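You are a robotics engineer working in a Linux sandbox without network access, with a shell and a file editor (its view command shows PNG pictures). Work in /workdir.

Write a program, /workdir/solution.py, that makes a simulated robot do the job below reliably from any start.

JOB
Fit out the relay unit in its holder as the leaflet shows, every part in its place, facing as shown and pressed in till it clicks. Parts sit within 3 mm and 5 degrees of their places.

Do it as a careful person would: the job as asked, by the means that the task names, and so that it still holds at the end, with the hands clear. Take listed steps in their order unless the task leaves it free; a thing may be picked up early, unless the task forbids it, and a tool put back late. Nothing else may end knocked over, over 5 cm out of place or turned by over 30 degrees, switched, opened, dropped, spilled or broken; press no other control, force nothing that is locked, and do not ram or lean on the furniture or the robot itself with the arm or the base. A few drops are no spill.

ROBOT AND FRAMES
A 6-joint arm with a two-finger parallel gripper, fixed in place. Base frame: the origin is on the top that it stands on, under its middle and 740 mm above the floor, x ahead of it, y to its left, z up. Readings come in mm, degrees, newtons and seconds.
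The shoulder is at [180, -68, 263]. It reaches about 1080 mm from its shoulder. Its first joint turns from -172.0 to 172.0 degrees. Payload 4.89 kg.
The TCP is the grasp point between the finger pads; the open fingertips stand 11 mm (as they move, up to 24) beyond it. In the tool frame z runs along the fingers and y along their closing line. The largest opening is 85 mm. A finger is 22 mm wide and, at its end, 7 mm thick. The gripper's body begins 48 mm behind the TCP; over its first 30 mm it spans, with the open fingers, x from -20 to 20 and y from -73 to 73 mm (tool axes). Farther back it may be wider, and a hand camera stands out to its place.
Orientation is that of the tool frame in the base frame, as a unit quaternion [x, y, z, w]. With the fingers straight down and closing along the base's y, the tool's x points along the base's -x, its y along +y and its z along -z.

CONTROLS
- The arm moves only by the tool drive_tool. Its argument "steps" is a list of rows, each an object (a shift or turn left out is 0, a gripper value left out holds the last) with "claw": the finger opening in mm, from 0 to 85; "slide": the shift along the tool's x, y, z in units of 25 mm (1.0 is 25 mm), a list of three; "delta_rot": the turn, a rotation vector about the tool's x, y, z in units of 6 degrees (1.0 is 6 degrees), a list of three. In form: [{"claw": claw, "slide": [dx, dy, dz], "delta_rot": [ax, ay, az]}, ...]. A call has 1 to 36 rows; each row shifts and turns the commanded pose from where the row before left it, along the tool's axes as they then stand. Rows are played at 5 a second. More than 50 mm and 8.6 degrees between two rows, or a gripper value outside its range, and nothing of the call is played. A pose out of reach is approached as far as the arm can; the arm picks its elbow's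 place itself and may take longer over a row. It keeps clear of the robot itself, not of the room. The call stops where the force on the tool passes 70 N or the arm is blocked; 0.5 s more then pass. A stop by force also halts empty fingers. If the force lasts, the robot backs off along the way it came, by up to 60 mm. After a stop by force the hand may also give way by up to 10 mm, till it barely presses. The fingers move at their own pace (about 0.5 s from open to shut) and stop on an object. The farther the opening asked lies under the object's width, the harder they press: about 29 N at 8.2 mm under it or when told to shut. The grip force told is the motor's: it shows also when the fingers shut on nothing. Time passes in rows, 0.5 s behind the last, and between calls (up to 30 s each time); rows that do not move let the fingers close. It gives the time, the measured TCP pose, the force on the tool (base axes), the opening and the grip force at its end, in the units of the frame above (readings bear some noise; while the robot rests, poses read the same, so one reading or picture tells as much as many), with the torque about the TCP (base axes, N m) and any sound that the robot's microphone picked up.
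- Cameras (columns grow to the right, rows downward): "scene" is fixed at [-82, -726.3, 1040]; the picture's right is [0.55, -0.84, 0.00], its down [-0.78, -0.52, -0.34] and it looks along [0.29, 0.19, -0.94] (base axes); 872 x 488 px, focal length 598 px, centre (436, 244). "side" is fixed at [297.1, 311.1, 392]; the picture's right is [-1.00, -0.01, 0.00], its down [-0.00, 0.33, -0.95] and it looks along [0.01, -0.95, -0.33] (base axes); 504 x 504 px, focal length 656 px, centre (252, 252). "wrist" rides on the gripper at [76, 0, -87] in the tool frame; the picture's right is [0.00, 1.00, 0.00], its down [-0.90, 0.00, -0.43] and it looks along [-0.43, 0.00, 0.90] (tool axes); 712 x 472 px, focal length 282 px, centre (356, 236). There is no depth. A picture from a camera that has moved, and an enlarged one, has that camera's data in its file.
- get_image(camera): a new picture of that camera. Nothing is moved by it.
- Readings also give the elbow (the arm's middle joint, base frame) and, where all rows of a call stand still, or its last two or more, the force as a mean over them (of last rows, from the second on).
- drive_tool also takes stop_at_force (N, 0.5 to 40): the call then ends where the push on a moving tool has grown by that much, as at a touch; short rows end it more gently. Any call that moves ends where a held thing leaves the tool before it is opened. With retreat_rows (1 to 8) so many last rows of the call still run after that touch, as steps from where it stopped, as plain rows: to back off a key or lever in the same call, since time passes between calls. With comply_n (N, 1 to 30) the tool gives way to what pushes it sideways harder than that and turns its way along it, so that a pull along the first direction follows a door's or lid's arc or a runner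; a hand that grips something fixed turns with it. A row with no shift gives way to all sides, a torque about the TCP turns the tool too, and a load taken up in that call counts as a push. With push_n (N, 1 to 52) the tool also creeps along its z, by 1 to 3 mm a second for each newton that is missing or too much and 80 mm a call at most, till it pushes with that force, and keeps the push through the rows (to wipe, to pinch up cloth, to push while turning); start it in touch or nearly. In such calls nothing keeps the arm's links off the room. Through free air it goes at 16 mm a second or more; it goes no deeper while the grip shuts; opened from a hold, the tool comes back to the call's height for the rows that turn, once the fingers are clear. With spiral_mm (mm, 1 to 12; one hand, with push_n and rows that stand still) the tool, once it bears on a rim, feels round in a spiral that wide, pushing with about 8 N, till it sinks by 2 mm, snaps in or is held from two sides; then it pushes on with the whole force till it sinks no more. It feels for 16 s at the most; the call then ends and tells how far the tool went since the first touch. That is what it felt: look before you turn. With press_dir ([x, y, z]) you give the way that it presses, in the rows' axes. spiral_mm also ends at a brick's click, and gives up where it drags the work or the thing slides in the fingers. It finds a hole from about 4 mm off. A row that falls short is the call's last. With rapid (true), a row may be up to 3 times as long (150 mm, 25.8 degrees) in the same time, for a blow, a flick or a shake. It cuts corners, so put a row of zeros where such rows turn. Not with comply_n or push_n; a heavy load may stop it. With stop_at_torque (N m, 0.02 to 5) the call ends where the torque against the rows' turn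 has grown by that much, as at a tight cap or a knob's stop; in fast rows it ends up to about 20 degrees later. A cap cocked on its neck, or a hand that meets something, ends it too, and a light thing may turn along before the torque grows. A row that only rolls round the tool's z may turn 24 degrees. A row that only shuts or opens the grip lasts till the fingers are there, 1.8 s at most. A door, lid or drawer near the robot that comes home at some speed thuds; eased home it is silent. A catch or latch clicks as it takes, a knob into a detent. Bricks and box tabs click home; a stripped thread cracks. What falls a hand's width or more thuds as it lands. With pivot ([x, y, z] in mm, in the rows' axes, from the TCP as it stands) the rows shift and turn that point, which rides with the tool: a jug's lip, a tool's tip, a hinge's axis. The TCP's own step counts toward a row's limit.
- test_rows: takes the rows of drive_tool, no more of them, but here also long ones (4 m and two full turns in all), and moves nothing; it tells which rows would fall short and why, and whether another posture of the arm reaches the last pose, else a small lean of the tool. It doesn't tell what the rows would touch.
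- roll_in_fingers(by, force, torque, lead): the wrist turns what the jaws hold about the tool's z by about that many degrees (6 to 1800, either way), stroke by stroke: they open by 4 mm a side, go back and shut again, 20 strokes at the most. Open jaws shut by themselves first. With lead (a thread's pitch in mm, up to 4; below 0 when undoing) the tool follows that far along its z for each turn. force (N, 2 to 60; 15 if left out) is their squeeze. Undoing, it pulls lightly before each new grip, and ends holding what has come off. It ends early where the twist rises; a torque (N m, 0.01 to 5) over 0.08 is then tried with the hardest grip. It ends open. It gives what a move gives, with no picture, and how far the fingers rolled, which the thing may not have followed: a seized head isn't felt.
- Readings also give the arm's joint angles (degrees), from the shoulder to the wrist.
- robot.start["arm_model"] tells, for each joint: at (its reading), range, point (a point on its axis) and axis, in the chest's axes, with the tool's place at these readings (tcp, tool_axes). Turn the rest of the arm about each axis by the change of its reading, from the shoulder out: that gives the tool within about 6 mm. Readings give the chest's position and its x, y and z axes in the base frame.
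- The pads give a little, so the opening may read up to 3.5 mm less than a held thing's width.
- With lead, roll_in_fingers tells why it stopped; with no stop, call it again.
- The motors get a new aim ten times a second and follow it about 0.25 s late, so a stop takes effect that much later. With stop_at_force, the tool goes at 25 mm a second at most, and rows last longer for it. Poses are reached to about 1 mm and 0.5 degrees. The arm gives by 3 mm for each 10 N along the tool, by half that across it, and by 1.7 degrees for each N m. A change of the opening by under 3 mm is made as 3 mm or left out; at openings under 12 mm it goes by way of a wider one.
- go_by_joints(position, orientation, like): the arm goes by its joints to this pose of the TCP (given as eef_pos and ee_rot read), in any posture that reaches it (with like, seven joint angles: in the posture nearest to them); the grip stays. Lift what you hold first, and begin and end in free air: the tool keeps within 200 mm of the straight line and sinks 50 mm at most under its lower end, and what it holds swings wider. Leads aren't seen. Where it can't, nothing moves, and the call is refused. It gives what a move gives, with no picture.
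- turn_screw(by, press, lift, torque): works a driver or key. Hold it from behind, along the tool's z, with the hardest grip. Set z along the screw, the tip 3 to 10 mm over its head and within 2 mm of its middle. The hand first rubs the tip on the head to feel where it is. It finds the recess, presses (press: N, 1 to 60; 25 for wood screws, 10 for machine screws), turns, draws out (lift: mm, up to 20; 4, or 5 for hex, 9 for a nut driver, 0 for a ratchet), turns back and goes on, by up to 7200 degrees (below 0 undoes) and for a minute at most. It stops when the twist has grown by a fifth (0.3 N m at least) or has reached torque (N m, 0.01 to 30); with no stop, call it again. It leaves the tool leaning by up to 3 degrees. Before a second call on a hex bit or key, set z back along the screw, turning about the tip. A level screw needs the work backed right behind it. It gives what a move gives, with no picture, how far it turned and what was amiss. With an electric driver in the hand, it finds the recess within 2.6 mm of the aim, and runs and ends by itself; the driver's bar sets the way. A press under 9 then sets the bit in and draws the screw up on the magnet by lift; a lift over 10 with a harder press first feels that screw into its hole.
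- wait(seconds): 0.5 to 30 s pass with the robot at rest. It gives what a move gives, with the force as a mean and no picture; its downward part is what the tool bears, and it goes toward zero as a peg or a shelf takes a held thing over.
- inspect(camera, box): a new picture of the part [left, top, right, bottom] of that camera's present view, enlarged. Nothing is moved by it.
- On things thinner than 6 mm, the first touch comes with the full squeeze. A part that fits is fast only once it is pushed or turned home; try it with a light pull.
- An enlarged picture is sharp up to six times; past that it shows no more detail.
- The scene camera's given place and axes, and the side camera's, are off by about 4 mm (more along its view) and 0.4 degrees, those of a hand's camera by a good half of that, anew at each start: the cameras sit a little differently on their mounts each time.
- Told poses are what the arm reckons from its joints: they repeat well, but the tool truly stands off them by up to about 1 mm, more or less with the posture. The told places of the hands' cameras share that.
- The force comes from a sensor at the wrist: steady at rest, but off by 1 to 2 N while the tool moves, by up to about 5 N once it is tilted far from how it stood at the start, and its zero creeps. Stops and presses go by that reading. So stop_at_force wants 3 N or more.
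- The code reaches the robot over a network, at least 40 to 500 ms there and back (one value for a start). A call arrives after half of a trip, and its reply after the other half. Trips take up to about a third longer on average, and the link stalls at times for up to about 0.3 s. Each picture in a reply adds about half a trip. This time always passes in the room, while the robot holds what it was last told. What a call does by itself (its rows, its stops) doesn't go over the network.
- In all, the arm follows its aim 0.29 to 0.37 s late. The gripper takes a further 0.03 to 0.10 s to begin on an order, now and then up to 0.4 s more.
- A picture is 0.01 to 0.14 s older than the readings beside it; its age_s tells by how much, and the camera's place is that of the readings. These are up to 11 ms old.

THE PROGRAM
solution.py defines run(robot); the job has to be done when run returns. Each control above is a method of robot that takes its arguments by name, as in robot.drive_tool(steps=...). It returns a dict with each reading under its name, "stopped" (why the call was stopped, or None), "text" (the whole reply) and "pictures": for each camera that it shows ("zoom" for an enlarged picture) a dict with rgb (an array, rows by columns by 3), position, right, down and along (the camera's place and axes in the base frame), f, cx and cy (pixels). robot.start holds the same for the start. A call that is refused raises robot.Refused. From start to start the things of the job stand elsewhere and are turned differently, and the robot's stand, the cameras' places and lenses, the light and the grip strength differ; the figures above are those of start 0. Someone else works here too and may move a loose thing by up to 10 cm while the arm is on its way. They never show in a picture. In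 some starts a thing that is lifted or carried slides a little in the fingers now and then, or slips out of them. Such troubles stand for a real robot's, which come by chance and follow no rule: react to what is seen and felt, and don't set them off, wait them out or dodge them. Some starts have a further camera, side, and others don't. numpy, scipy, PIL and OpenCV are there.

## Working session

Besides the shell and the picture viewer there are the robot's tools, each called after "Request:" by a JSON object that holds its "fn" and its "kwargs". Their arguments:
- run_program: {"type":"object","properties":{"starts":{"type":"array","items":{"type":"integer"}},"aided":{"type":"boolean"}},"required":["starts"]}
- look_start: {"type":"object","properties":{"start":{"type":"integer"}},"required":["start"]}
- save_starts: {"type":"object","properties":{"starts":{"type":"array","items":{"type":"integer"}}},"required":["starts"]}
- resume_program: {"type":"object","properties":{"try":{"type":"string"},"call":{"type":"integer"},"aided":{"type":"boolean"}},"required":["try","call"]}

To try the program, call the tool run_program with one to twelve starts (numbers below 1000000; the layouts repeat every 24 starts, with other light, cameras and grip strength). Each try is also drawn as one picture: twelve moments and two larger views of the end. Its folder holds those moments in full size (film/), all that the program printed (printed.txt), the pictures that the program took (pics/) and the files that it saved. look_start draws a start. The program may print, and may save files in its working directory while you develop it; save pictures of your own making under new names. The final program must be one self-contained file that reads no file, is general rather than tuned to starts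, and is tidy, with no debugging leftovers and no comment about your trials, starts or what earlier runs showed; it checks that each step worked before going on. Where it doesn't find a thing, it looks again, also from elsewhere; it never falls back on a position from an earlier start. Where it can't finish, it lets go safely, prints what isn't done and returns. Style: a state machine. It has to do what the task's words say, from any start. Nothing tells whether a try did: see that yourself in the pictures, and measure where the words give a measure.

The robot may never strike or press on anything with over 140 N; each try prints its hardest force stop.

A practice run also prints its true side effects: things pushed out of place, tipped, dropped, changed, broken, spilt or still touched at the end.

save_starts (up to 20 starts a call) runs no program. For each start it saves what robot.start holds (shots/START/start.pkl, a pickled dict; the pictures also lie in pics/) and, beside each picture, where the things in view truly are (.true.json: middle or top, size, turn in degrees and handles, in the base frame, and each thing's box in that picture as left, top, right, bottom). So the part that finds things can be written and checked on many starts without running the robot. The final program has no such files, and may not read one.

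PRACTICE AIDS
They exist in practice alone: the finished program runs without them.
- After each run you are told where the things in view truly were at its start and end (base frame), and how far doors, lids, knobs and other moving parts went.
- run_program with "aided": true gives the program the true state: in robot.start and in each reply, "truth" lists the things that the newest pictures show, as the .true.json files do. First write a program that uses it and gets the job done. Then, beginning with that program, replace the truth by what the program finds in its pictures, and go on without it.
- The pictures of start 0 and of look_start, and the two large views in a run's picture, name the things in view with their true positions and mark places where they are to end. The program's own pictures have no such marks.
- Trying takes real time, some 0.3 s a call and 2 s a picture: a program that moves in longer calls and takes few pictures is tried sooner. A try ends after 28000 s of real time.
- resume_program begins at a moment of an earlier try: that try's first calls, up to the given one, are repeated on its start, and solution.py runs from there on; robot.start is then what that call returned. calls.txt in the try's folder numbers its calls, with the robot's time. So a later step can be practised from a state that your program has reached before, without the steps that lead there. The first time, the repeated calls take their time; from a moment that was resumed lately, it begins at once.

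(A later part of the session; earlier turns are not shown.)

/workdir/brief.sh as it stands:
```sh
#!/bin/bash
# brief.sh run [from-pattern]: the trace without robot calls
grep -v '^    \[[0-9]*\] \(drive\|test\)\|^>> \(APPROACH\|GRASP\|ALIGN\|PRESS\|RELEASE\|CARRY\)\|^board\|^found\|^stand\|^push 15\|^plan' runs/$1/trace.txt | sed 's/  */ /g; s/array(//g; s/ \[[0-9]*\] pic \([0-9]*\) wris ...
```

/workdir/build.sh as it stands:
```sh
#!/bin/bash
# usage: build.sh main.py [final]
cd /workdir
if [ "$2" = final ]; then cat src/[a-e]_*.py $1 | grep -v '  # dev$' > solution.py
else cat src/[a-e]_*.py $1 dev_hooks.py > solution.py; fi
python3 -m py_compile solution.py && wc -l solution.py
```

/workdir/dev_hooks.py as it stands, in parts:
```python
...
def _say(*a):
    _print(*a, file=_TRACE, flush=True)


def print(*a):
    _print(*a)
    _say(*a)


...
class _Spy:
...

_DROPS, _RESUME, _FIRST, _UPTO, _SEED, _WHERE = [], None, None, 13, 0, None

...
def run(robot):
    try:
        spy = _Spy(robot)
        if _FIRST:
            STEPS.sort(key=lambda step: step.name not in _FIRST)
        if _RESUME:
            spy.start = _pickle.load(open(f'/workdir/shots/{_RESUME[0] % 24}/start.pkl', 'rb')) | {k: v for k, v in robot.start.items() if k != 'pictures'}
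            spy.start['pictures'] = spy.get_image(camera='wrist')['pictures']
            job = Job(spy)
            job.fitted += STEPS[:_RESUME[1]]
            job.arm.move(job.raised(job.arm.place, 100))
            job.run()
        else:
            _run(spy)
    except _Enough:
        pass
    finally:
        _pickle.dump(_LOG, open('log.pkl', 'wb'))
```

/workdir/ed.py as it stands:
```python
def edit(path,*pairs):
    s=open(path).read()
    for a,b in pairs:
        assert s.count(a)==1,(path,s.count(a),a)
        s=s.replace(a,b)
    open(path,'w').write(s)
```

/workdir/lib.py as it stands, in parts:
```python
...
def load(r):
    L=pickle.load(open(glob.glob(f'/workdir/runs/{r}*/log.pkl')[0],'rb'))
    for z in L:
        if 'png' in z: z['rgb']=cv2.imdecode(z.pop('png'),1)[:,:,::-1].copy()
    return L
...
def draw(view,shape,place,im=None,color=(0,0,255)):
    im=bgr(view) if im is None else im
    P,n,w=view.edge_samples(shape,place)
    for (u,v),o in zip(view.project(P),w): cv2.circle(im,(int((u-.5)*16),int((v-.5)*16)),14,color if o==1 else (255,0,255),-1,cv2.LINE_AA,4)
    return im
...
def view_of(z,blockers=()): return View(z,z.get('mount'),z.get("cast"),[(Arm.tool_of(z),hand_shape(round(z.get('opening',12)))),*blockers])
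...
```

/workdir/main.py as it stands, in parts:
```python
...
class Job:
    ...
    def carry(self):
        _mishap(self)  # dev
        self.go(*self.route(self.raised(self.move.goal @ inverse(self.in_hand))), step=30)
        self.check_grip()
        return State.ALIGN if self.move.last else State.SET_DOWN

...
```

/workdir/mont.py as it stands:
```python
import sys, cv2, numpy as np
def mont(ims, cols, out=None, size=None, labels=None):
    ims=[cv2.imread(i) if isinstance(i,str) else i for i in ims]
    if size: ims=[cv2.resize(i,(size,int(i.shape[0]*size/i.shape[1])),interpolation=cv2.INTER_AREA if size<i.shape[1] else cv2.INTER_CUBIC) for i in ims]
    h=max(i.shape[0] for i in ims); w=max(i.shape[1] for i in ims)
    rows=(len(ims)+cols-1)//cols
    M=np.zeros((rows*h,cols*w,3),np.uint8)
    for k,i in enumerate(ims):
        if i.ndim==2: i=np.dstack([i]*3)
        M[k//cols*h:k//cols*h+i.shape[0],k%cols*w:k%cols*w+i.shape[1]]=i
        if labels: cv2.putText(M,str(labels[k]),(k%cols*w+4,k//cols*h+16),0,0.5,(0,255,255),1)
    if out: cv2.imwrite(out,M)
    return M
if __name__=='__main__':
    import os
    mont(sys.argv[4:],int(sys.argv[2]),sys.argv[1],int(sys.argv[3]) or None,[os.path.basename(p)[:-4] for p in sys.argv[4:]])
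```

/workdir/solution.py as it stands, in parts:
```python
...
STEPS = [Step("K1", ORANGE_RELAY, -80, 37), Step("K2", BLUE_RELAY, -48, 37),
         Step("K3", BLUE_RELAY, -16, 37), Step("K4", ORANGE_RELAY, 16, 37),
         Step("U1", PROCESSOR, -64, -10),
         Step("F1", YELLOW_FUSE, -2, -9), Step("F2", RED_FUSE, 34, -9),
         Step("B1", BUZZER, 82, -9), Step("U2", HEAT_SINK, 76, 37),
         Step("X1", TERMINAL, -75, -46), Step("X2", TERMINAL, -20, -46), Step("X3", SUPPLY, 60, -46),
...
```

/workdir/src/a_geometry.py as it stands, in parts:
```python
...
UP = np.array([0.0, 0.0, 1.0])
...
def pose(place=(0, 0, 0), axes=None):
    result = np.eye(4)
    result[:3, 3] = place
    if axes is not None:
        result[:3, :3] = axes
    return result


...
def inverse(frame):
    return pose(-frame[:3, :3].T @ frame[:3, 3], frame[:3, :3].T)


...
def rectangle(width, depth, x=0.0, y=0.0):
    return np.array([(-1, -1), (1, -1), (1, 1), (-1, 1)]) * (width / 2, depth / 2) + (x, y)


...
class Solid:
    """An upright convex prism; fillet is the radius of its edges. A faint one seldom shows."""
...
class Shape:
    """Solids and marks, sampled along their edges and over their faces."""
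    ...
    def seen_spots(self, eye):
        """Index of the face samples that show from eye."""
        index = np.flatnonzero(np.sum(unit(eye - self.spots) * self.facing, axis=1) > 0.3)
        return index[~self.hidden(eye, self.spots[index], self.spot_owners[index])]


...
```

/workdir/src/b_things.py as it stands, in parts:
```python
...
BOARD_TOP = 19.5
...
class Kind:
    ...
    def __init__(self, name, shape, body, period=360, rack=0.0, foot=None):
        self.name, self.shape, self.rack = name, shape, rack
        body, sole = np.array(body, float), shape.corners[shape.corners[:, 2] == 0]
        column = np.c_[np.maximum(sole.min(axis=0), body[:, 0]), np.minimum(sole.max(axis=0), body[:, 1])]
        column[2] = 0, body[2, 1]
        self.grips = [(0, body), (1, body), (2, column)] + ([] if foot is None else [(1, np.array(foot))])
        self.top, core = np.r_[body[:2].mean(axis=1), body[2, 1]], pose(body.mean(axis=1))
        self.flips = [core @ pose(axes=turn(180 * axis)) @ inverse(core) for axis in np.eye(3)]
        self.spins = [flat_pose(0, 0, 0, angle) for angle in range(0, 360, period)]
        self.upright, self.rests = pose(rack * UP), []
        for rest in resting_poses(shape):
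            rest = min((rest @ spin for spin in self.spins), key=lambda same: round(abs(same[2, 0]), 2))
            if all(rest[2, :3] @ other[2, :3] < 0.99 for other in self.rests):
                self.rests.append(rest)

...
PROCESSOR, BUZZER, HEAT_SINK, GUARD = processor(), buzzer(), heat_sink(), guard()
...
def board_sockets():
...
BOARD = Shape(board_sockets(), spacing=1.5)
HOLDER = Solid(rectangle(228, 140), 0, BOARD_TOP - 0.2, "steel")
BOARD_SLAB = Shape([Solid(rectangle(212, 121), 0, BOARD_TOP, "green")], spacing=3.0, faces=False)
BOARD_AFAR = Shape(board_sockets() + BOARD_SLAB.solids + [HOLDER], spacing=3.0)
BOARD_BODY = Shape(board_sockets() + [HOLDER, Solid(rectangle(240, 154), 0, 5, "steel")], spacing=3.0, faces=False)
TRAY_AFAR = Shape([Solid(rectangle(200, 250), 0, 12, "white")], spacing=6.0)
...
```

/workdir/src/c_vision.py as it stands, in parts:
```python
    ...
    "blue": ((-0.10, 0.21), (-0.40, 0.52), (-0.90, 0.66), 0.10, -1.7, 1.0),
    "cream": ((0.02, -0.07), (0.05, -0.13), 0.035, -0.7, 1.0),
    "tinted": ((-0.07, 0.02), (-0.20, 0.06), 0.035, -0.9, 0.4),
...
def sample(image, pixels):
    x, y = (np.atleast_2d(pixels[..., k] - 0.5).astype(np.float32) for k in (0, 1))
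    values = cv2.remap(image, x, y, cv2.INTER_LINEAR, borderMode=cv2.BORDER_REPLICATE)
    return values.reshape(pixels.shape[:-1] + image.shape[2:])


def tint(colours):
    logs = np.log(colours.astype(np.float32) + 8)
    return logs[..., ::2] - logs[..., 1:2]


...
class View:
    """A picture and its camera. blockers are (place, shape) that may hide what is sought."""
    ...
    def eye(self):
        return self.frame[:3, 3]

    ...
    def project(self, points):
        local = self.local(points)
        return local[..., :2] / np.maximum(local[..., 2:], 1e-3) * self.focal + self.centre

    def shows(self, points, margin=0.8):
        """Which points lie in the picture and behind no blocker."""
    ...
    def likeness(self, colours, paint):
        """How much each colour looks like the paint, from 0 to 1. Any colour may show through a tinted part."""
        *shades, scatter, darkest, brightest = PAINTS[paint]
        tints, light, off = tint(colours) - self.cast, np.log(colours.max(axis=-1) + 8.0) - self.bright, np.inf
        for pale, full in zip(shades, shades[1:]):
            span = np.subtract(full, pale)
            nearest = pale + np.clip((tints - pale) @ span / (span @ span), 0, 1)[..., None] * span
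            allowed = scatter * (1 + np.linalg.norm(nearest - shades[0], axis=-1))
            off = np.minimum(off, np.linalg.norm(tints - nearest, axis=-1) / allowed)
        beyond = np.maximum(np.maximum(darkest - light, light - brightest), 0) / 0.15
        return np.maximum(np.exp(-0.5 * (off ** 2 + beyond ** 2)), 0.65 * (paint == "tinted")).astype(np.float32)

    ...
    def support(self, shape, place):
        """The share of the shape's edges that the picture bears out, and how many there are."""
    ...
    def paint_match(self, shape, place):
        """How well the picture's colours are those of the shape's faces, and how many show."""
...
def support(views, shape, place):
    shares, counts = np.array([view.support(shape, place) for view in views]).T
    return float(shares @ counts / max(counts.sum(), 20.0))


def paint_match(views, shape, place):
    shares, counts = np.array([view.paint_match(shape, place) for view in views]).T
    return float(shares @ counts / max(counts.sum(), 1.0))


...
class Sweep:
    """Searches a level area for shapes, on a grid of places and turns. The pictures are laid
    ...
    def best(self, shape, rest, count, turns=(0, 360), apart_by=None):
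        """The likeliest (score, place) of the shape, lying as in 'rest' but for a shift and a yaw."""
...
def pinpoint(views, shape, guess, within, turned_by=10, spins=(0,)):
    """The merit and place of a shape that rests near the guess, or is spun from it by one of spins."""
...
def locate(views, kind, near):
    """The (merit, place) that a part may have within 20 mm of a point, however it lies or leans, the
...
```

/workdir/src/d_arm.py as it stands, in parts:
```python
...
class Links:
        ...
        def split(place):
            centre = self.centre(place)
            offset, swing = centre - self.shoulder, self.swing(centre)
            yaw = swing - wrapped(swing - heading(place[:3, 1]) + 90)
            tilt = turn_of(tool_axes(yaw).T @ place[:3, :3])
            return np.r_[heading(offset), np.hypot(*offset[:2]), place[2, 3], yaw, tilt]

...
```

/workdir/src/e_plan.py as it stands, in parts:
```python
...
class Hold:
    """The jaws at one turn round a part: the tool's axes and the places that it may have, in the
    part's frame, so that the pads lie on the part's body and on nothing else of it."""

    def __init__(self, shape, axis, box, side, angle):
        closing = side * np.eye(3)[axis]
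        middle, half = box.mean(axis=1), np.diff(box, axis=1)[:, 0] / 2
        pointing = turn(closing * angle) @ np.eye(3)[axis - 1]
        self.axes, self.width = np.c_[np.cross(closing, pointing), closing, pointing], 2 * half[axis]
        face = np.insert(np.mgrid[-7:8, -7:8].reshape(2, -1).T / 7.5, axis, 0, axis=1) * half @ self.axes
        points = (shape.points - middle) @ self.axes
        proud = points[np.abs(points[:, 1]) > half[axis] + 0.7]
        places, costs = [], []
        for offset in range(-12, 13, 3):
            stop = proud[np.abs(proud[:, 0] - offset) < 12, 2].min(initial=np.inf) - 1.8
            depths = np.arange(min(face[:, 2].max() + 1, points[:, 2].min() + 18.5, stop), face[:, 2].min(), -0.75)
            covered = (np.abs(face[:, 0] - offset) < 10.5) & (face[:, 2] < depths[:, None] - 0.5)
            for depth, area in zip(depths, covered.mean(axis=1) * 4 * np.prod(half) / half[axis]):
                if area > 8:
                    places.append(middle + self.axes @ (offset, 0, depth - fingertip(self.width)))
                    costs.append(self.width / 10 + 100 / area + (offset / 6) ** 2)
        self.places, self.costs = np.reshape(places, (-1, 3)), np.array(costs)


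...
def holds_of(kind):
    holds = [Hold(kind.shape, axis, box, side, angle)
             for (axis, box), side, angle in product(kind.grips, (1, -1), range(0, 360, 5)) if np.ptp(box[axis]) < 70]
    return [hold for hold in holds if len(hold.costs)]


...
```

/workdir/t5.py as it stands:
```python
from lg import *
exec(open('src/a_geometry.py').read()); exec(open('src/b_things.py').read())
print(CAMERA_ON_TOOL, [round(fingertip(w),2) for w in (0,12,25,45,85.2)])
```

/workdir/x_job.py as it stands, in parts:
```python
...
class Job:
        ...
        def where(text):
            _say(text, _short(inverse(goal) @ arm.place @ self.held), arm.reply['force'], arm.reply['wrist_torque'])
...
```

View /workdir/v/a.png

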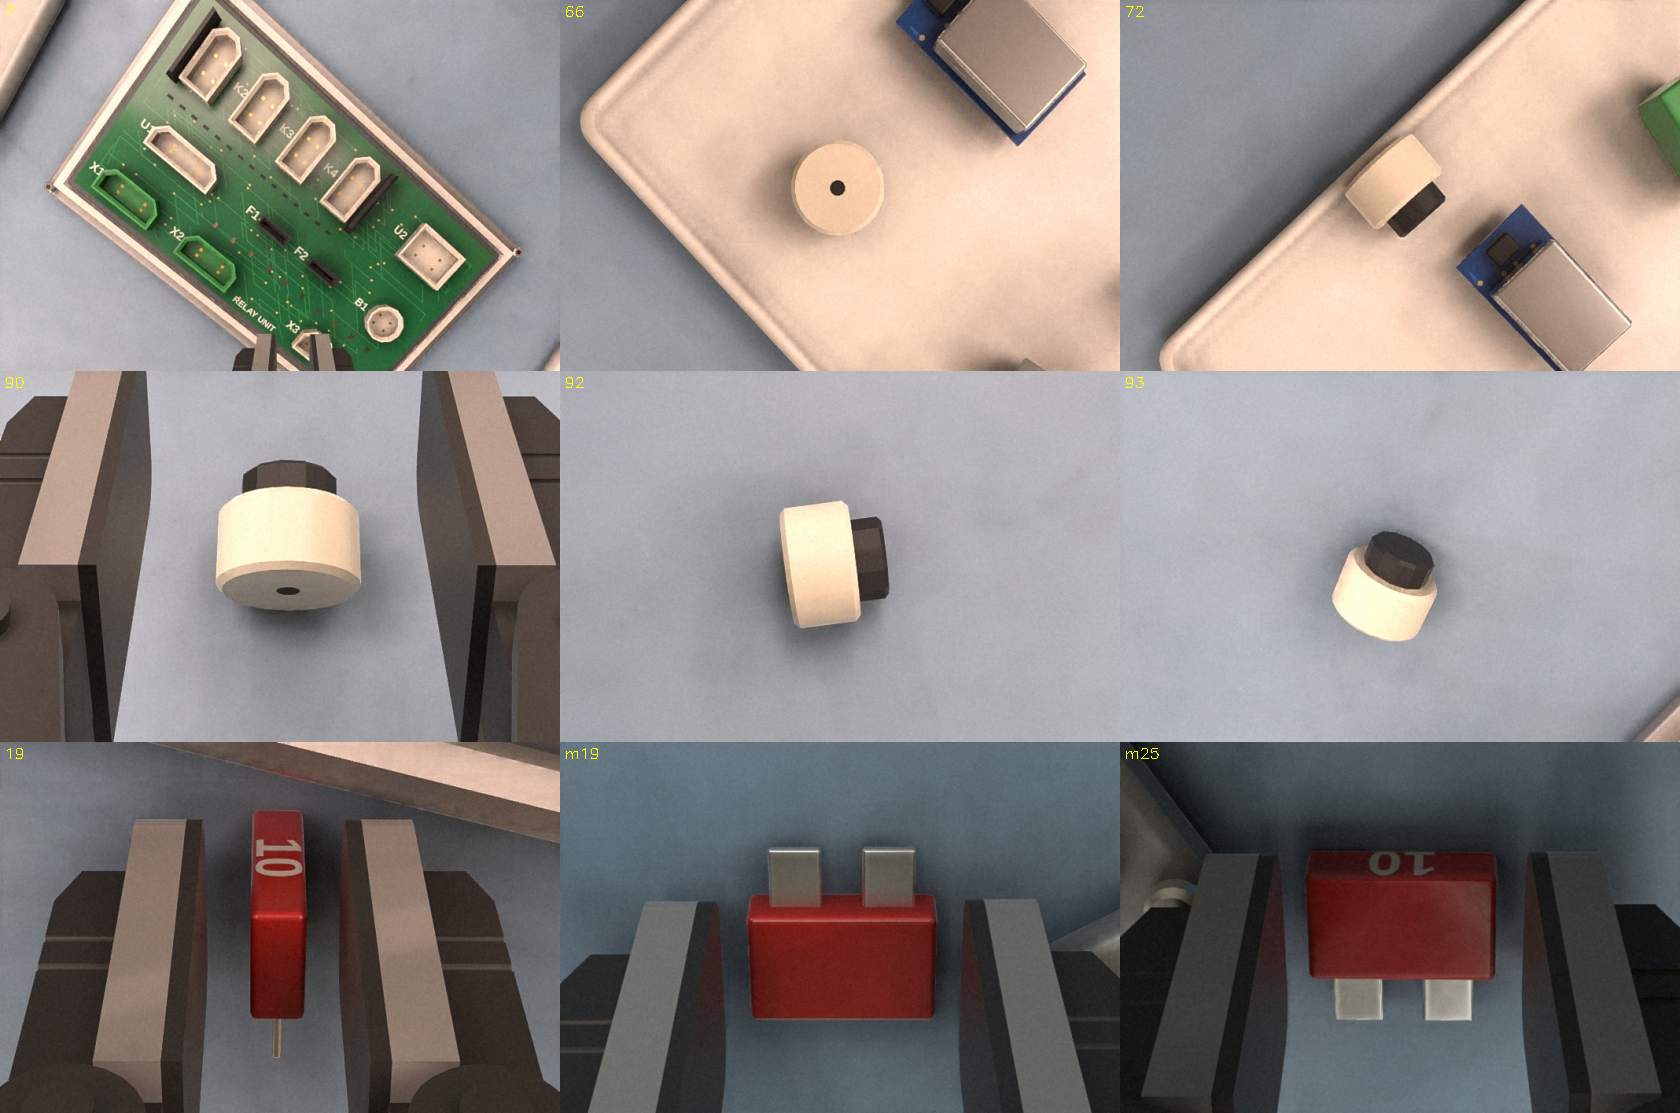

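```bash
cd /workdir; grep '^found\|^board\|^stand' runs/034_start40/trace.txt | head -20 | cut -c1-120; cat > t51.py <<'E'
from lib import *
ims=[]
for r,idx in (('034_start180',(3,15)),('034_start40',(7,14))):
    L=load(r); board=[z for z in L if z.get('step')][12]['board']; mount=L[12]['mount']
    for i in idx:
        z=L[i]; v=View(z,mount); S=6
        # rectify at z=5
        xs,ys=np.meshgrid(np.arange(95,150,1/S/2),np.arange(-50,-105,-1/S/2))
        im=sample(v.rgb,v.project(carry(board,np.dstack([xs,ys,np.full(xs.shape,5.)]))))[:,:,::-1].copy()
        for x in range(100,150,10): cv2.line(im,((x-95)*12,0),((x-95)*12,660),(0,255,255),1); cv2.putText(im,str(x),((x-95)*12+2,14),0,.5,(0,255,255))
        for y in range(-60,-105,-10): cv2.line(im,(0,(-50-y)*12),(660,(-50-y)*12),(0,255,255),1); cv2.putText(im,str(y),(2,(-50-y)*12-2),0,.5,(0,255,255))
        ims.append(im)
mont(ims,4,'v/a.png',450,'a b c d'.split())
E
python3 t51.py; cat t47.py
```

```text
board 0.5465570688247681 trays (0.6490106582641602, 0.5694739818572998)
board [ 270.74 -547.68    0.61    0.11    0.16  -89.77] mount [-0.58 -1.34 -1.64  0.36 -0.13 -0.05] cast [ 0.14 -0.11] 5
found relay guard 0.85 [ 310.99 -273.06    3.43   -0.     -0.03  -83.66]
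found processor module 0.84 [ 333.03 -878.13    3.63    0.08    0.28  -72.35]
found heat sink 0.65 [ 365.01 -783.4     4.41    0.33    0.3   -65.21]
found orange relay 0.64 [ 167.05 -328.92    4.12    0.13    0.02  -79.95]
found orange relay 0.53 [ 230.38 -233.78    4.03   -0.18   -0.09  -89.98]
found blue relay 0.79 [ 237.24 -323.82    4.08   -0.09    0.02  -71.73]
found blue relay 0.77 [ 160.12 -238.82    4.12    0.03   -0.08  -95.71]
found terminal block 0.92 [ 260.48 -806.93    3.81    0.28    0.25  -69.08]
found terminal block 0.85 [ 280.31 -894.87    3.88   -0.05   -0.01  -82.89]
found supply block 0.78 [ 314.46 -795.21    4.06   -0.12   -0.07  -85.87]
found yellow fuse 0.86 [ 219.48 -887.82    7.32    0.27   -0.09  -77.14]
found red fuse 0.89 [ 208.46 -839.32    7.1     0.12   -0.29  -76.9 ]
stand [0.61, 0.29]
board 0.88 [ 0.21  0.14  0.33  0.    0.02 -0.03]
board 0.86 [ 0.5   0.25 -0.   -0.    0.    0.03]
found relay guard 0.55 [ 312.91 -272.65    3.41    0.45   -0.75  -83.27]
found processor module 0.74 [ 333.02 -879.51    4.04    0.16    0.06  -75.6 ]
found heat sink 0.8 [ 365.94 -785.29    4.32   -0.12   -0.39  -65.78]
from lib import *
from multiprocessing import Pool
import sys
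cv2.setNumThreads(1)
NAMES={'power relay':(ORANGE_RELAY,BLUE_RELAY),'blade fuse':(YELLOW_FUSE,RED_FUSE),'terminal block':(TERMINAL,),'supply block':(SUPPLY,),'processor module':(PROCESSOR,),'heat sink':(HEAT_SINK,),'buzzer':(BUZZER,),'relay guard':(GUARD,)}
KINDS=list(dict.fromkeys(s.kind for s in STEPS))
def truth(s):
    out=[]
    for t in glob.glob(f'shots/{s%24}/pics/*.true.json'):
        j=json.load(open(t)); j=j if isinstance(j,list) else j['things']
        out+=[(o['name'],np.array(o['centre'][:2])) for o in j if o['name'] in NAMES]
    return out
def one(r):
    L=load(r+'/../'+r); T=truth(int(r.split('start')[1]))
    first=[i for i,z in enumerate(L) if 'bench' in z and z['bench']['parts']]
    if not first: return r,None
    i=first[0]; trays=L[i]['bench']['trays']; res={}
    for k,(z,tray) in enumerate(zip(L[i-2:i],trays)):
        v=view_of(z); g=v.faint
        grain = np.median(np.linalg.norm(v.tone[::3, 2::3] - v.tone[::3, :-2:3], axis=2))
        sw=Sweep([v],tray,(105,130),2,75)
        for kind in KINDS:
            for sc,rough in sw.best(kind.shape,shifted(kind.upright,4*UP),4):
                if sc<0.3: continue
                for fac in (3,2,1.5):
                    v.faint=max(0.2,fac*grain)
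                    m,p=pinpoint([v],kind.shape,rough,9,spins=(0,180))
                    if not v.shows(carry(p,kind.shape.corners)).all(): continue
                    true=any(kind in NAMES[n] and np.linalg.norm(c-carry(p,kind.shape.middle)[:2])<9 for n,c in T)
                    res.setdefault((fac,kind.name,true),[]).append((m,k))
    return r,res,g
if __name__=='__main__':
    R=[r.split('/')[1] for r in sorted(glob.glob('runs/031_*'))]
    A=[a for a in Pool(2).map(one,R) if a[1]]
    for kind in KINDS:
        for fac in (3,2,1.5):
            t=[max([m for m,_ in res.get((fac,kind.name,True),[])],default=0) for _,res,_ in A]; f=[max([m for m,_ in res.get((fac,kind.name,False),[])],default=0) for _,res,_ in A]
            print(kind.name,fac,'true',np.sort(t)[:5],'false',np.sort(f)[-3:])
```

View /workdir/v/a.png

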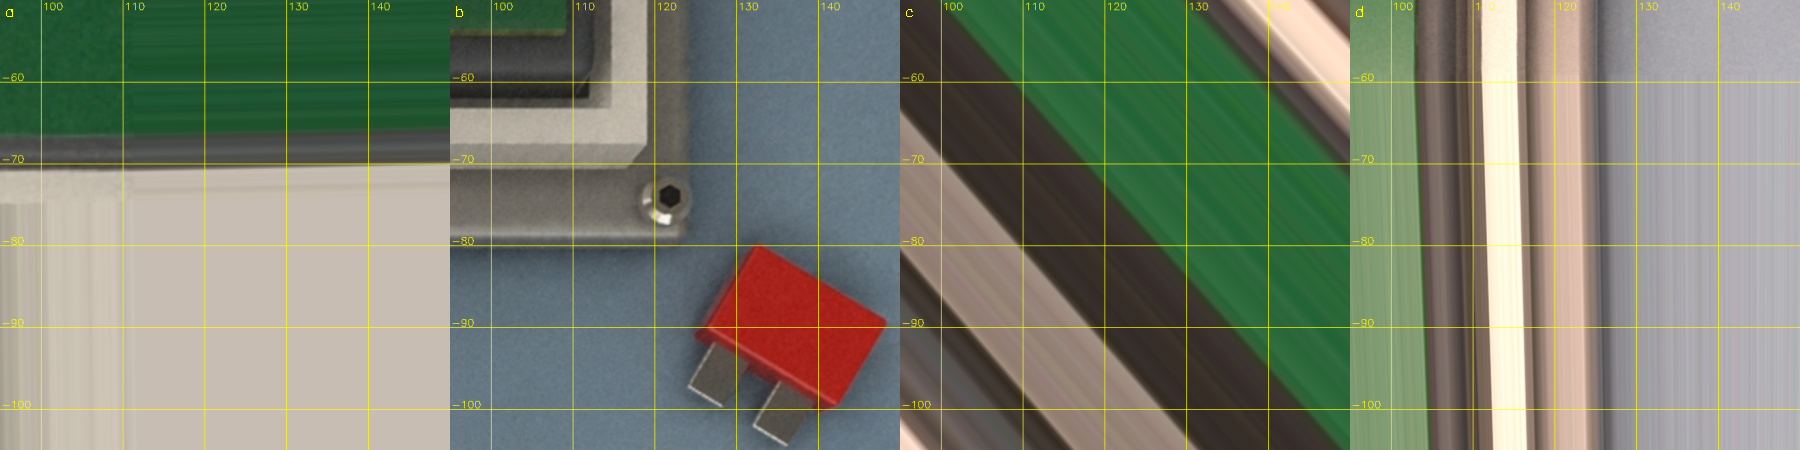

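```bash
cd /workdir; cat > /tmp/e2.py <<'E'
from ed import edit
edit('src/b_things.py',
('''BOARD_BODY = Shape(board_sockets() + [HOLDER, Solid(rectangle(240, 154), 0, 5, "steel")], spacing=3.0, faces=False)''',
 '''BOARD_BODY = Shape(board_sockets() + [Solid(rectangle(233, 142), 0, BOARD_TOP - 0.2, "steel"),
                                      Solid(rectangle(250, 161), 0, 8, "steel")], spacing=3.0, faces=False)'''),
('''HOLDER = Solid(rectangle(228, 140), 0, BOARD_TOP - 0.2, "steel")
''',''),
('''BOARD_SLAB.solids + [HOLDER], spacing=3.0)''','''BOARD_SLAB.solids + [Solid(rectangle(228, 140), 0, BOARD_TOP - 0.2, "steel")], spacing=3.0)'''),
('''        self.name, self.shape, self.rack = name, shape, rack
''','''        self.name, self.shape, self.rack, self.is_round = name, shape, rack, period < 90
'''))
edit('src/e_plan.py',
('''    part's frame, so that the pads lie on the part's body and on nothing else of it."""

    def __init__(self, shape, axis, box, side, angle):
        closing = side * np.eye(3)[axis]
''','''    part's frame, so that the pads lie on the part's body and on nothing else of it. A round
    body touches the pads along a line, and they have to reach well past that."""

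    def __init__(self, kind, axis, box, side, angle):
        closing, on_a_line = side * np.eye(3)[axis], kind.is_round and axis < 2
'''),
('''        face = np.insert(np.mgrid[-7:8, -7:8].reshape(2, -1).T / 7.5, axis, 0, axis=1) * half @ self.axes
        points = (shape.points - middle) @ self.axes
''','''        spread, rim = (half * UP, 3.0) if on_a_line else (half, 0.5)
        face = np.insert(np.mgrid[-7:8, -7:8].reshape(2, -1).T / 7.5, axis, 0, axis=1) * spread @ self.axes
        points = (kind.shape.points - middle) @ self.axes
'''),
('''min(face[:, 2].max() + 1, points''','''min(face[:, 2].max() + 2 * rim, points'''),
('''(np.abs(face[:, 0] - offset) < 10.5) & (face[:, 2] < depths[:, None] - 0.5)''','''(np.abs(face[:, 0] - offset) < 11 - rim) & (face[:, 2] < depths[:, None] - rim)'''),
('''Hold(kind.shape, axis''','''Hold(kind, axis'''))
edit('src/c_vision.py',
('''        """How much each colour looks like the paint, from 0 to 1. Any colour may show through a tinted part."""
''','''        """How much each colour looks like the paint, from 0 to 1. The tint of an overexposed spot
        says little, and any colour may show through a tinted part."""
'''),
('''        for pale, full in zip(shades, shades[1:]):
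''','''        scatter = np.where(colours.max(axis=-1) > 245, max(scatter, 0.11), scatter)
        for pale, full in zip(shades, shades[1:]):
'''))
E
PYTHONPATH=. python3 /tmp/e2.py; python3 t21.py 2>&1 | grep -v plan | paste - - | grep B1| cut -c1-170; cat > t52.py <<'E'
from lib import *
L=load('034_start40')
for i in (90,):
    z=L[i]; v=view_of(z); m,p=pinpoint([v],BUZZER.shape,z['place'],10,spins=(0,180)); print(i,m,support([v],BUZZER.shape,p),paint_match([v],BUZZER.shape,p))
    idx=BUZZER.shape.seen_spots(carry(inverse(p),v.eye)); c=sample(v.rgb,v.project(carry(p,BUZZER.shape.spots[idx]))); 
    for k in range(0,len(idx),6): print(BUZZER.shape.paints[idx[k]],c[k],tint(c[k])-v.cast,np.log(c[k].max()+8.)-v.bright,v.likeness(c[k:k+1],BUZZER.shape.paints[idx[k]]))
for i in (72,92):
    V=[view_of(z) for z in L[i:i+3]]; m,p=locate(V,BUZZER,L[i]['near'])[0]; print(i,m,support(V,BUZZER.shape,p),paint_match(V,BUZZER.shape,p))
for i in (8,9):
    v=view_of(L[i]); p=pose((383.9,-867.5,4))
    if v.shows(p[None,:3,3]).all():
        m,p=pinpoint([v],BUZZER.shape,p,9); print(i,m,support([v],BUZZER.shape,p),paint_match([v],BUZZER.shape,p))
        print(Sweep([v],L[10]['bench']['trays'][0],(105,130),2,75).best(BUZZER.shape,pose(4*UP),2))
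        cv2.imwrite('v/a.png',draw(v,BUZZER.shape,p))
E
python3 t52.py
```

```text
B1 17162 0.2 0.6	      pitch -20 -20 w 23.0 tool [-7.6  0.  33. ] open 32 29 last True goal up [-0.  0.  1.] cam [-0.94 -0.   -0.34]
90 0.5582315386850782 0.8856326110685893 0.5070927179936393
black [73 62 56] [0.01 0.02] -0.9088557533866366 [0.99]
cream [205 178 154] [-0.   -0.02] 0.05798725765034973 [0.33]
cream [236 200 165] [ 0.02 -0.07] 0.19386331723412642 [1.]
cream [255 232 195] [-0.05 -0.05] 0.268849124118689 [0.81]
cream [253 244 209] [-0.11 -0.04] 0.261215499263618 [0.5]
cream [255 253 218] [-0.13 -0.03] 0.268849124118689 [0.36]
cream [255 252 215] [-0.13 -0.04] 0.268849124118689 [0.38]
cream [255 237 205] [-0.07 -0.03] 0.268849124118689 [0.66]
cream [134 123 111] [-0.06  0.02] -0.3474778504578149 [0.]
cream [133 122 110] [-0.06  0.02] -0.3545450176809073 [0.]
cream [193 162 134] [ 0.03 -0.07] 0.0 [0.97]
cream [203 175 153] [ 0.   -0.01] 0.04855322541699092 [0.24]
72 0.7006573550394123 0.7388038829729332 0.9300181795794663
92 0.6217151202343991 0.8565579902721533 0.634588550633277
8 0.6036891679635804 0.8146337906383918 0.6547411853867023
[(0.6531254649162292, array([[   0.79,    0.61,    0.  ,  384.6 ],
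       [  -0.61,    0.79,    0.  , -866.17],
       [   0.  ,    0.  ,    1.  ,    4.  ],
       [   0.  ,    0.  ,    0.  ,    1.  ]])), (0.32516440749168396, array([[   0.99,    0.13,    0.  ,  390.89],
       [  -0.13,    0.99,    0.  , -866.82],
       [   0.  ,    0.  ,    1.  ,    4.  ],
       [   0.  ,    0.  ,    0.  ,    1.  ]]))]
```

```bash
cd /workdir; sed -i 's/"cream": ((0.02, -0.07), (0.05, -0.13), 0.035/"cream": ((0.00, -0.04), (0.05, -0.13), 0.045/' src/c_vision.py; python3 t52.py | grep '^[0-9]'; sed -i 's/for fac in (3,2,1.5)/for fac in (3,)/' t47.py; time python3 t47.py
```

```text
90 0.6306277606932322 0.8856326110685893 0.6160863286674858
72 0.7017004435798757 0.731168772626418 0.9454857547912144
92 0.6799326972315524 0.8565579902721533 0.7252110617507568
8 0.6477509352577991 0.8146337906383918 0.7268582811100694
orange relay 3 true [0.68 0.79 0.82 0.83 0.85] false [0.31 0.35 0.4 ]
blue relay 3 true [0.82 0.85 0.87 0.88 0.89] false [0.39 0.39 0.45]
processor module 3 true [0.72 0.79 0.8  0.8  0.83] false [0.41 0.41 0.44]
yellow fuse 3 true [0.79 0.83 0.86 0.87 0.89] false [0.3  0.3  0.36]
red fuse 3 true [0.75 0.79 0.79 0.8  0.82] false [0.4  0.41 0.45]
buzzer 3 true [0.   0.6  0.64 0.69 0.7 ] false [0.36 0.39 0.4 ]
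heat sink 3 true [0. 0. 0. 0. 0.] false [0.37 0.38 0.38]
terminal block 3 true [0.78 0.84 0.86 0.87 0.87] false [0 0 0]
supply block 3 true [0.72 0.74 0.75 0.76 0.79] false [0.7  0.74 0.76]
relay guard 3 true [0. 0. 0. 0. 0.] false [0.62 0.64 0.66]
real	0m57.189s
user	1m47.241s
sys	0m0.324s
```

```bash
cd /workdir; python3 - <<'E'
from ed import edit
edit('dev_hooks.py',
('''        spy = _Spy(robot)
''','''        spy = _Spy(robot)
        if _NDROPS:
            _DROPS[:] = np.random.default_rng([_SEED, int(robot.start['pictures']['scene']['rgb'].sum())]).choice([s.name for s in STEPS], _NDROPS, replace=False).tolist()
            _say('drops', _DROPS)
'''),
('''_DROPS, _RESUME''','''_NDROPS = 0
_DROPS, _RESUME'''))
E
./build.sh main.py; echo "_NDROPS=4; _SEED=12" >> solution.py
```

```text
2003 solution.py
```

Request:
{"fn": "run_program", "kwargs": {"starts": [104,107,110,113,116,119], "aided": true}}

```text
start 104: the program ran to its end; ended at 2247 s after 814 calls; force stops 0; side effects: none; picture: runs/035_start104/film.png
truly, at the start (base frame, mm): power relay middle [184.0, -360.0, 18.0], turned -70.0 degrees; power relay middle [163.0, -272.0, 18.0], turned -86.0 degrees; power relay middle [252.0, -343.0, 18.0], turned -62.0 degrees; power relay middle [231.0, -256.0, 18.0], turned -81.0 degrees; blade fuse middle [145.0, -806.0, 17.0], turned -90.0 degrees; blade fuse middle [145.0, -856.0, 17.0], turned -90.0 degrees; terminal block middle [203.0, -786.0, 16.0], turned -82.0 degrees; terminal block middle [203.0, -876.0, 16.0], turned -96.0 degrees; supply block middle [258.0, -786.0, 16.0], turned -98.0 degrees; processor module middle [258.0, -871.0, 13.0], turned -85.0 degrees; heat sink middle [310.0, -786.0, 17.0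], turned -78.0 degrees; buzzer middle [310.0, -871.0, 14.0], turned -90.0 degrees; relay guard middle [316.0, -281.0, 21.0], turned -74.0 degrees; relay unit middle [273.0, -550.0, 18.0], turned -90.0 degrees
truly, at the end (base frame, mm): power relay middle [309.0, -470.0, 34.0], turned -90.0 degrees; power relay middle [309.0, -502.0, 34.0], turned -90.0 degrees; power relay middle [309.0, -534.0, 34.0], turned -90.0 degrees; power relay middle [309.0, -566.0, 34.0], turned -90.0 degrees; blade fuse middle [263.0, -584.0, 30.0], turned -90.0 degrees; blade fuse middle [263.0, -548.0, 30.0], turned -90.0 degrees; terminal block middle [226.0, -475.0, 33.0], turned -90.0 degrees; terminal block middle [226.0, -530.0, 33.0], turned -89.0 degrees; supply block middle [226.0, -610.0, 33.0], turned -90.0 degrees; processor module middle [262.0, -486.0, 29.0], turned -90.0 degrees; heat sink middle [309.0, -626.0, 34.0], turned -90.0 degrees; buzzer middle [263.0, -632.0, 30.0], turned -58.0 degrees; relay guard middle [357.0, -413.0, 30.0], turned -25.0 degrees; relay kit tray middle [246.0, -298.0, 6.0], turned -76.0 degrees
Trouble in CARRY: the blue relay slipped from the fingers
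Trouble in CARRY: the yellow fuse slipped from the fingers
Trouble in CARRY: the buzzer slipped from the fingers
Trouble in CARRY: the relay guard slipped from the fingers
Trouble in SEARCH: no relay guard is to be seen
Trouble in SEARCH: no relay guard is to be seen
Trouble in SURVEY: no way to a viewpoint
Trouble in SURVEY: no way to a viewpoint
Trouble in SURVEY: no way to a viewpoint
Trouble in SURVEY: no way to a viewpoint
Trouble in SURVEY: no way to a viewpoint
Trouble in SURVEY: no way to a viewpoint
Trouble in SURVEY: no way to a viewpoint
Trouble in SURVEY: no way to a viewpoint
Not done: relay guard at rails

start 107: the program ran to its end; ended at 3432 s after 1052 calls; force stops 0; side effects: none; picture: runs/035_start107/film.png
truly, at the start (base frame, mm): power relay middle [194.0, -375.0, 18.0], turned -95.0 degrees; power relay middle [211.0, -287.0, 18.0], turned -111.0 degrees; power relay middle [263.0, -389.0, 18.0], turned -87.0 degrees; power relay middle [280.0, -300.0, 18.0], turned -106.0 degrees; blade fuse middle [224.0, -843.0, 17.0], turned -96.0 degrees; blade fuse middle [219.0, -893.0, 17.0], turned -96.0 degrees; terminal block middle [284.0, -829.0, 16.0], turned -88.0 degrees; terminal block middle [275.0, -919.0, 16.0], turned -102.0 degrees; supply block middle [339.0, -835.0, 16.0], turned -104.0 degrees; processor module middle [330.0, -919.0, 13.0], turned -91.0 degrees; heat sink middle [390.0, -840.0, 17.0], turned -84.0 degrees; buzzer middle [382.0, -924.0, 14.0], turned -96.0 degrees; relay guard middle [347.0, -359.0, 21.0], turned -99.0 degrees; relay kit tray middle [276.0, -345.0, 6.0], turned -101.0 degrees; relay unit middle [273.0, -600.0, 18.0], turned -90.0 degrees
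truly, at the end (base frame, mm): power relay middle [310.0, -616.0, 34.0], turned -90.0 degrees; power relay middle [310.0, -552.0, 34.0], turned -90.0 degrees; power relay middle [310.0, -584.0, 34.0], turned -90.0 degrees; power relay middle [310.0, -520.0, 34.0], turned -90.0 degrees; blade fuse middle [264.0, -634.0, 30.0], turned -90.0 degrees; blade fuse middle [264.0, -598.0, 30.0], turned -90.0 degrees; terminal block middle [227.0, -525.0, 33.0], turned -90.0 degrees; terminal block middle [227.0, -580.0, 33.0], turned -90.0 degrees; supply block middle [227.0, -660.0, 33.0], turned -90.0 degrees; processor module middle [263.0, -536.0, 29.0], turned -90.0 degrees; heat sink middle [310.0, -676.0, 34.0], turned -90.0 degrees; buzzer middle [264.0, -682.0, 30.0], turned -97.0 degrees; relay guard middle [346.0, -430.0, 28.0], turned -102.0 degrees; fuse stand middle [222.0, -868.0, 9.0], turned -96.0 degrees; small parts tray middle [301.0, -876.0, 6.0], turned -96.0 degrees; relay unit middle [274.0, -600.0, 18.0], turned -90.0 degrees
Trouble in CARRY: the orange relay slipped from the fingers
Trouble in CARRY: the blue relay slipped from the fingers
Trouble in CARRY: the relay guard slipped from the fingers
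Trouble in SEARCH: no relay guard is to be seen
Trouble in SEARCH: no relay guard is to be seen
Trouble in SEARCH: no relay guard is to be seen
Not done: relay guard at rails

start 110: the program ran to its end; ended at 997 s after 454 calls; force stops 0; side effects: none; picture: runs/035_start110/film.png
truly, at the start (base frame, mm): power relay middle [219.0, -356.0, 18.0], turned -61.0 degrees; power relay middle [185.0, -272.0, 18.0], turned -77.0 degrees; power relay middle [284.0, -329.0, 18.0], turned -53.0 degrees; power relay middle [249.0, -246.0, 18.0], turned -72.0 degrees; blade fuse middle [117.0, -871.0, 17.0], turned -100.0 degrees; blade fuse middle [108.0, -920.0, 17.0], turned -100.0 degrees; terminal block middle [178.0, -862.0, 16.0], turned -92.0 degrees; terminal block middle [162.0, -950.0, 16.0], turned -106.0 degrees; supply block middle [232.0, -872.0, 16.0], turned -108.0 degrees; processor module middle [217.0, -955.0, 13.0], turned -95.0 degrees; heat sink middle [283.0, -881.0, 17.0], turned -88.0 degrees; buzzer middle [268.0, -964.0, 14.0], turned -100.0 degrees; relay guard middle [338.0, -258.0, 21.0], turned -65.0 degrees; relay unit middle [273.0, -600.0, 18.0], turned -90.0 degrees; relay kit tray middle [271.0, -285.0, 6.0], turned -67.0 degrees
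truly, at the end (base frame, mm): power relay middle [310.0, -520.0, 34.0], turned -91.0 degrees; power relay middle [310.0, -584.0, 34.0], turned -90.0 degrees; power relay middle [310.0, -552.0, 34.0], turned -90.0 degrees; power relay middle [310.0, -616.0, 34.0], turned -90.0 degrees; blade fuse middle [264.0, -634.0, 30.0], turned -90.0 degrees; blade fuse middle [264.0, -598.0, 30.0], turned -91.0 degrees; terminal block middle [227.0, -525.0, 33.0], turned -89.0 degrees; terminal block middle [227.0, -580.0, 33.0], turned -90.0 degrees; supply block middle [227.0, -660.0, 33.0], turned -91.0 degrees; processor module middle [263.0, -536.0, 29.0], turned -90.0 degrees; heat sink middle [310.0, -676.0, 34.0], turned -90.0 degrees; buzzer middle [264.0, -682.0, 30.0], turned -100.0 degrees; relay guard middle [310.0, -568.0, 36.0], turned -90.0 degrees; relay unit middle [274.0, -600.0, 18.0], turned -90.0 degrees; leaflet middle [513.0, -674.0, 133.0], turned -80.0 degrees; relay kit tray middle [271.0, -285.0, 6.0], turned -67.0 degrees
Trouble in CARRY: the orange relay slipped from the fingers
Trouble in CARRY: the red fuse slipped from the fingers
Trouble in CARRY: the terminal block slipped from the fingers
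Trouble in CARRY: the supply block slipped from the fingers

start 113: the program ran to its end; ended at 792 s after 452 calls; force stops 0; side effects: none; picture: runs/035_start113/film.png
truly, at the start (base frame, mm): power relay middle [209.0, -339.0, 18.0], turned -79.0 degrees; power relay middle [202.0, -250.0, 18.0], turned -95.0 degrees; power relay middle [279.0, -334.0, 18.0], turned -71.0 degrees; power relay middle [272.0, -244.0, 18.0], turned -90.0 degrees; blade fuse middle [176.0, -842.0, 17.0], turned -97.0 degrees; blade fuse middle [170.0, -891.0, 17.0], turned -97.0 degrees; terminal block middle [236.0, -829.0, 16.0], turned -89.0 degrees; terminal block middle [225.0, -918.0, 16.0], turned -103.0 degrees; supply block middle [291.0, -835.0, 16.0], turned -105.0 degrees; processor module middle [280.0, -920.0, 13.0], turned -92.0 degrees; heat sink middle [342.0, -842.0, 17.0], turned -85.0 degrees; buzzer middle [332.0, -926.0, 14.0], turned -97.0 degrees; relay guard middle [352.0, -283.0, 21.0], turned -83.0 degrees; relay kit tray middle [280.0, -289.0, 6.0], turned -85.0 degrees; leaflet middle [540.0, -562.0, 133.0], turned -89.0 degrees
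truly, at the end (base frame, mm): power relay middle [310.0, -520.0, 34.0], turned -90.0 degrees; power relay middle [310.0, -552.0, 34.0], turned -90.0 degrees; power relay middle [310.0, -584.0, 34.0], turned -90.0 degrees; power relay middle [310.0, -616.0, 34.0], turned -90.0 degrees; blade fuse middle [264.0, -634.0, 30.0], turned -90.0 degrees; blade fuse middle [264.0, -598.0, 30.0], turned -90.0 degrees; terminal block middle [227.0, -525.0, 33.0], turned -90.0 degrees; terminal block middle [227.0, -580.0, 33.0], turned -90.0 degrees; supply block middle [227.0, -660.0, 33.0], turned -90.0 degrees; processor module middle [263.0, -536.0, 29.0], turned -89.0 degrees; heat sink middle [310.0, -676.0, 34.0], turned -90.0 degrees; buzzer middle [264.0, -682.0, 30.0], turned -96.0 degrees; relay guard middle [310.0, -568.0, 36.0], turned -90.0 degrees; relay unit middle [274.0, -600.0, 18.0], turned -90.0 degrees; leaflet middle [540.0, -562.0, 133.0], turned -89.0 degrees; relay kit tray middle [280.0, -288.0, 6.0], turned -85.0 degrees
Trouble in CARRY: the blue relay slipped from the fingers
Trouble in CARRY: the processor module slipped from the fingers
Trouble in CARRY: the yellow fuse slipped from the fingers
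Trouble in CARRY: the supply block slipped from the fingers

start 116: the program ran to its end; ended at 1098 s after 510 calls; force stops 0; side effects: none; picture: runs/035_start116/film.png
truly, at the start (base frame, mm): power relay middle [172.0, -321.0, 18.0], turned -77.0 degrees; power relay middle [161.0, -231.0, 18.0], turned -93.0 degrees; power relay middle [241.0, -312.0, 18.0], turned -69.0 degrees; power relay middle [230.0, -223.0, 18.0], turned -88.0 degrees; blade fuse middle [93.0, -832.0, 17.0], turned -92.0 degrees; blade fuse middle [92.0, -882.0, 17.0], turned -92.0 degrees; terminal block middle [152.0, -814.0, 16.0], turned -84.0 degrees; terminal block middle [149.0, -904.0, 16.0], turned -98.0 degrees; supply block middle [207.0, -815.0, 16.0], turned -100.0 degrees; processor module middle [204.0, -900.0, 13.0], turned -87.0 degrees; heat sink middle [259.0, -817.0, 17.0], turned -80.0 degrees; buzzer middle [256.0, -902.0, 14.0], turned -92.0 degrees; relay guard middle [312.0, -258.0, 21.0], turned -81.0 degrees; leaflet middle [503.0, -573.0, 133.0], turned -89.0 degrees; relay unit middle [223.0, -550.0, 18.0], turned -90.0 degrees; relay kit tray middle [241.0, -267.0, 6.0], turned -83.0 degrees
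truly, at the end (base frame, mm): power relay middle [259.0, -471.0, 34.0], turned -90.0 degrees; power relay middle [259.0, -535.0, 34.0], turned -89.0 degrees; power relay middle [259.0, -503.0, 34.0], turned -90.0 degrees; power relay middle [259.0, -567.0, 34.0], turned -90.0 degrees; blade fuse middle [213.0, -585.0, 30.0], turned -90.0 degrees; blade fuse middle [213.0, -549.0, 30.0], turned -90.0 degrees; terminal block middle [176.0, -531.0, 33.0], turned -90.0 degrees; terminal block middle [176.0, -476.0, 33.0], turned -90.0 degrees; supply block middle [176.0, -611.0, 33.0], turned -90.0 degrees; processor module middle [212.0, -487.0, 29.0], turned -90.0 degrees; heat sink middle [259.0, -627.0, 34.0], turned -90.0 degrees; buzzer middle [213.0, -633.0, 30.0], turned -91.0 degrees; relay guard middle [259.0, -519.0, 36.0], turned -90.0 degrees; relay unit middle [223.0, -551.0, 18.0], turned -90.0 degrees; leaflet middle [503.0, -573.0, 133.0], turned -89.0 degrees; relay kit tray middle [241.0, -267.0, 6.0], turned -83.0 degrees
Trouble in CARRY: the blue relay slipped from the fingers
Trouble in CARRY: the blue relay slipped from the fingers
Trouble in CARRY: the processor module slipped from the fingers
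Trouble in ALIGN: stopped in row 5: the held thing left the tool; the commanded pose is now the measured one
Trouble in GRASP: the grip on the processor module is amiss
Trouble in CARRY: the terminal block slipped from the fingers

start 119: the program ran to its end; ended at 716 s after 400 calls; force stops 0; side effects: none; picture: runs/035_start119/film.png
truly, at the start (base frame, mm): power relay middle [199.0, -323.0, 18.0], turned -92.0 degrees; power relay middle [211.0, -234.0, 18.0], turned -108.0 degrees; power relay middle [268.0, -333.0, 18.0], turned -84.0 degrees; power relay middle [280.0, -243.0, 18.0], turned -103.0 degrees; blade fuse middle [114.0, -809.0, 17.0], turned -104.0 degrees; blade fuse middle [102.0, -858.0, 17.0], turned -104.0 degrees; terminal block middle [175.0, -804.0, 16.0], turned -96.0 degrees; terminal block middle [153.0, -891.0, 16.0], turned -110.0 degrees; supply block middle [228.0, -817.0, 16.0], turned -112.0 degrees; processor module middle [208.0, -900.0, 13.0], turned -99.0 degrees; heat sink middle [279.0, -829.0, 17.0], turned -92.0 degrees; buzzer middle [259.0, -912.0, 14.0], turned -104.0 degrees; relay guard middle [350.0, -298.0, 21.0], turned -96.0 degrees; relay kit tray middle [279.0, -289.0, 6.0], turned -98.0 degrees; relay unit middle [273.0, -600.0, 18.0], turned -90.0 degrees
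truly, at the end (base frame, mm): power relay middle [310.0, -521.0, 34.0], turned -90.0 degrees; power relay middle [310.0, -585.0, 34.0], turned -90.0 degrees; power relay middle [310.0, -553.0, 34.0], turned -90.0 degrees; power relay middle [310.0, -617.0, 34.0], turned -90.0 degrees; blade fuse middle [264.0, -635.0, 30.0], turned -90.0 degrees; blade fuse middle [264.0, -599.0, 30.0], turned -90.0 degrees; terminal block middle [227.0, -581.0, 33.0], turned -90.0 degrees; terminal block middle [227.0, -526.0, 33.0], turned -89.0 degrees; supply block middle [227.0, -661.0, 33.0], turned -90.0 degrees; processor module middle [263.0, -537.0, 29.0], turned -90.0 degrees; heat sink middle [310.0, -677.0, 34.0], turned -90.0 degrees; buzzer middle [264.0, -683.0, 30.0], turned -101.0 degrees; relay guard middle [310.0, -569.0, 36.0], turned -90.0 degrees; relay unit middle [274.0, -601.0, 18.0], turned -90.0 degrees; leaflet middle [530.0, -695.0, 133.0], turned -79.0 degrees; relay kit tray middle [279.0, -289.0, 6.0], turned -98.0 degrees
Trouble in CARRY: the orange relay slipped from the fingers
Trouble in CARRY: the terminal block slipped from the fingers
Trouble in CARRY: the terminal block slipped from the fingers
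Trouble in CARRY: stopped in row 13: the held thing left the tool; the commanded pose is now the measured one
```

```bash
cd /workdir; for s in 104 107; do ./brief.sh 035_start$s 175 | tac | sed '/MISHAP/q' | tac | grep -v '^>> \(CHOOSE\|RECOVER\|SEARCH\|READ\|SET\)\|^nought' | sed 's/search \[\(.\{60\}\).*/search \1/' | grep 'MISHAP\|close 0.[4-9]\|Trouble\|search (0.[5-9]' | head -24; echo; done
```

```text
MISHAP [ 323.59 -416.8 84.05 9.53 12.42 -73.95] 14.13861959895732
Trouble in CARRY: the relay guard slipped from the fingers
#103 search (0.6, [ 358., -414., 26.])), (0.6, [ 358., -414., 26.])), (0
#104 #105 #106 close 0.49 [ 349.63 -428.88 29.12 31.01 115.04 116.62] [ 0.1 1. -0.01] 0.0786402268451134
Trouble in SEARCH: no relay guard is to be seen
#173 search (0.62, [ 357., -413., 26.])), (0.62, [ 357., -413., 26.])), 
#174 #175 #176 close 0.5 [ 363.28 -399.14 28.87 -18.6 -112.15 110.74] [ 0.1 -1. 0.01] 0.043595994774744184
#216 #217 Trouble in SEARCH: no relay guard is to be seen
Trouble in SURVEY: no way to a viewpoint
Trouble in SURVEY: no way to a viewpoint
Trouble in SURVEY: no way to a viewpoint
Trouble in SURVEY: no way to a viewpoint
Trouble in SURVEY: no way to a viewpoint
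Trouble in SURVEY: no way to a viewpoint
Trouble in SURVEY: no way to a viewpoint
Trouble in SURVEY: no way to a viewpoint

MISHAP [ 328.96 -446.75 79.77 -2.67 -2.41 -98.91] -3.4805543759913924
Trouble in CARRY: the relay guard slipped from the fingers
#100 search (0.68, [ 349., -433., 70.])), (0.68, [ 349., -433., 70.])), 
#107 search (0.64, [ 344., -430., 20.])), (0.59, [ 345., -430., 20.])), 
#114 search (0.53, [ 346., -431., 20.])), (0.53, [ 346., -431., 20.])), 
#128 search (0.6, [ 345., -430., 21.])), (0.6, [ 345., -430., 21.])), (0
#155 #156 #157 #158 search (0.53, [ 190., -897., 26.])), (0.53, [ 190., -897., 26.])), 
Trouble in SEARCH: no relay guard is to be seen
#170 search (0.61, [ 345., -440., 70.])), (0.61, [ 345., -440., 70.])), 
#177 search (0.58, [ 347., -432., 20.])), (0.58, [ 347., -432., 20.])), 
Trouble in SEARCH: no relay guard is to be seen
#218 search (0.71, [ 348., -424., 93.])), (0.71, [ 348., -424., 93.])), 
#225 search (0.66, [ 365., -436., 93.])), (0.66, [ 365., -436., 93.])), 
#244 search (0.6, [ 129., -201., 70.])), (0.6, [ 129., -201., 70.])), (0
Trouble in SEARCH: no relay guard is to be seen
```

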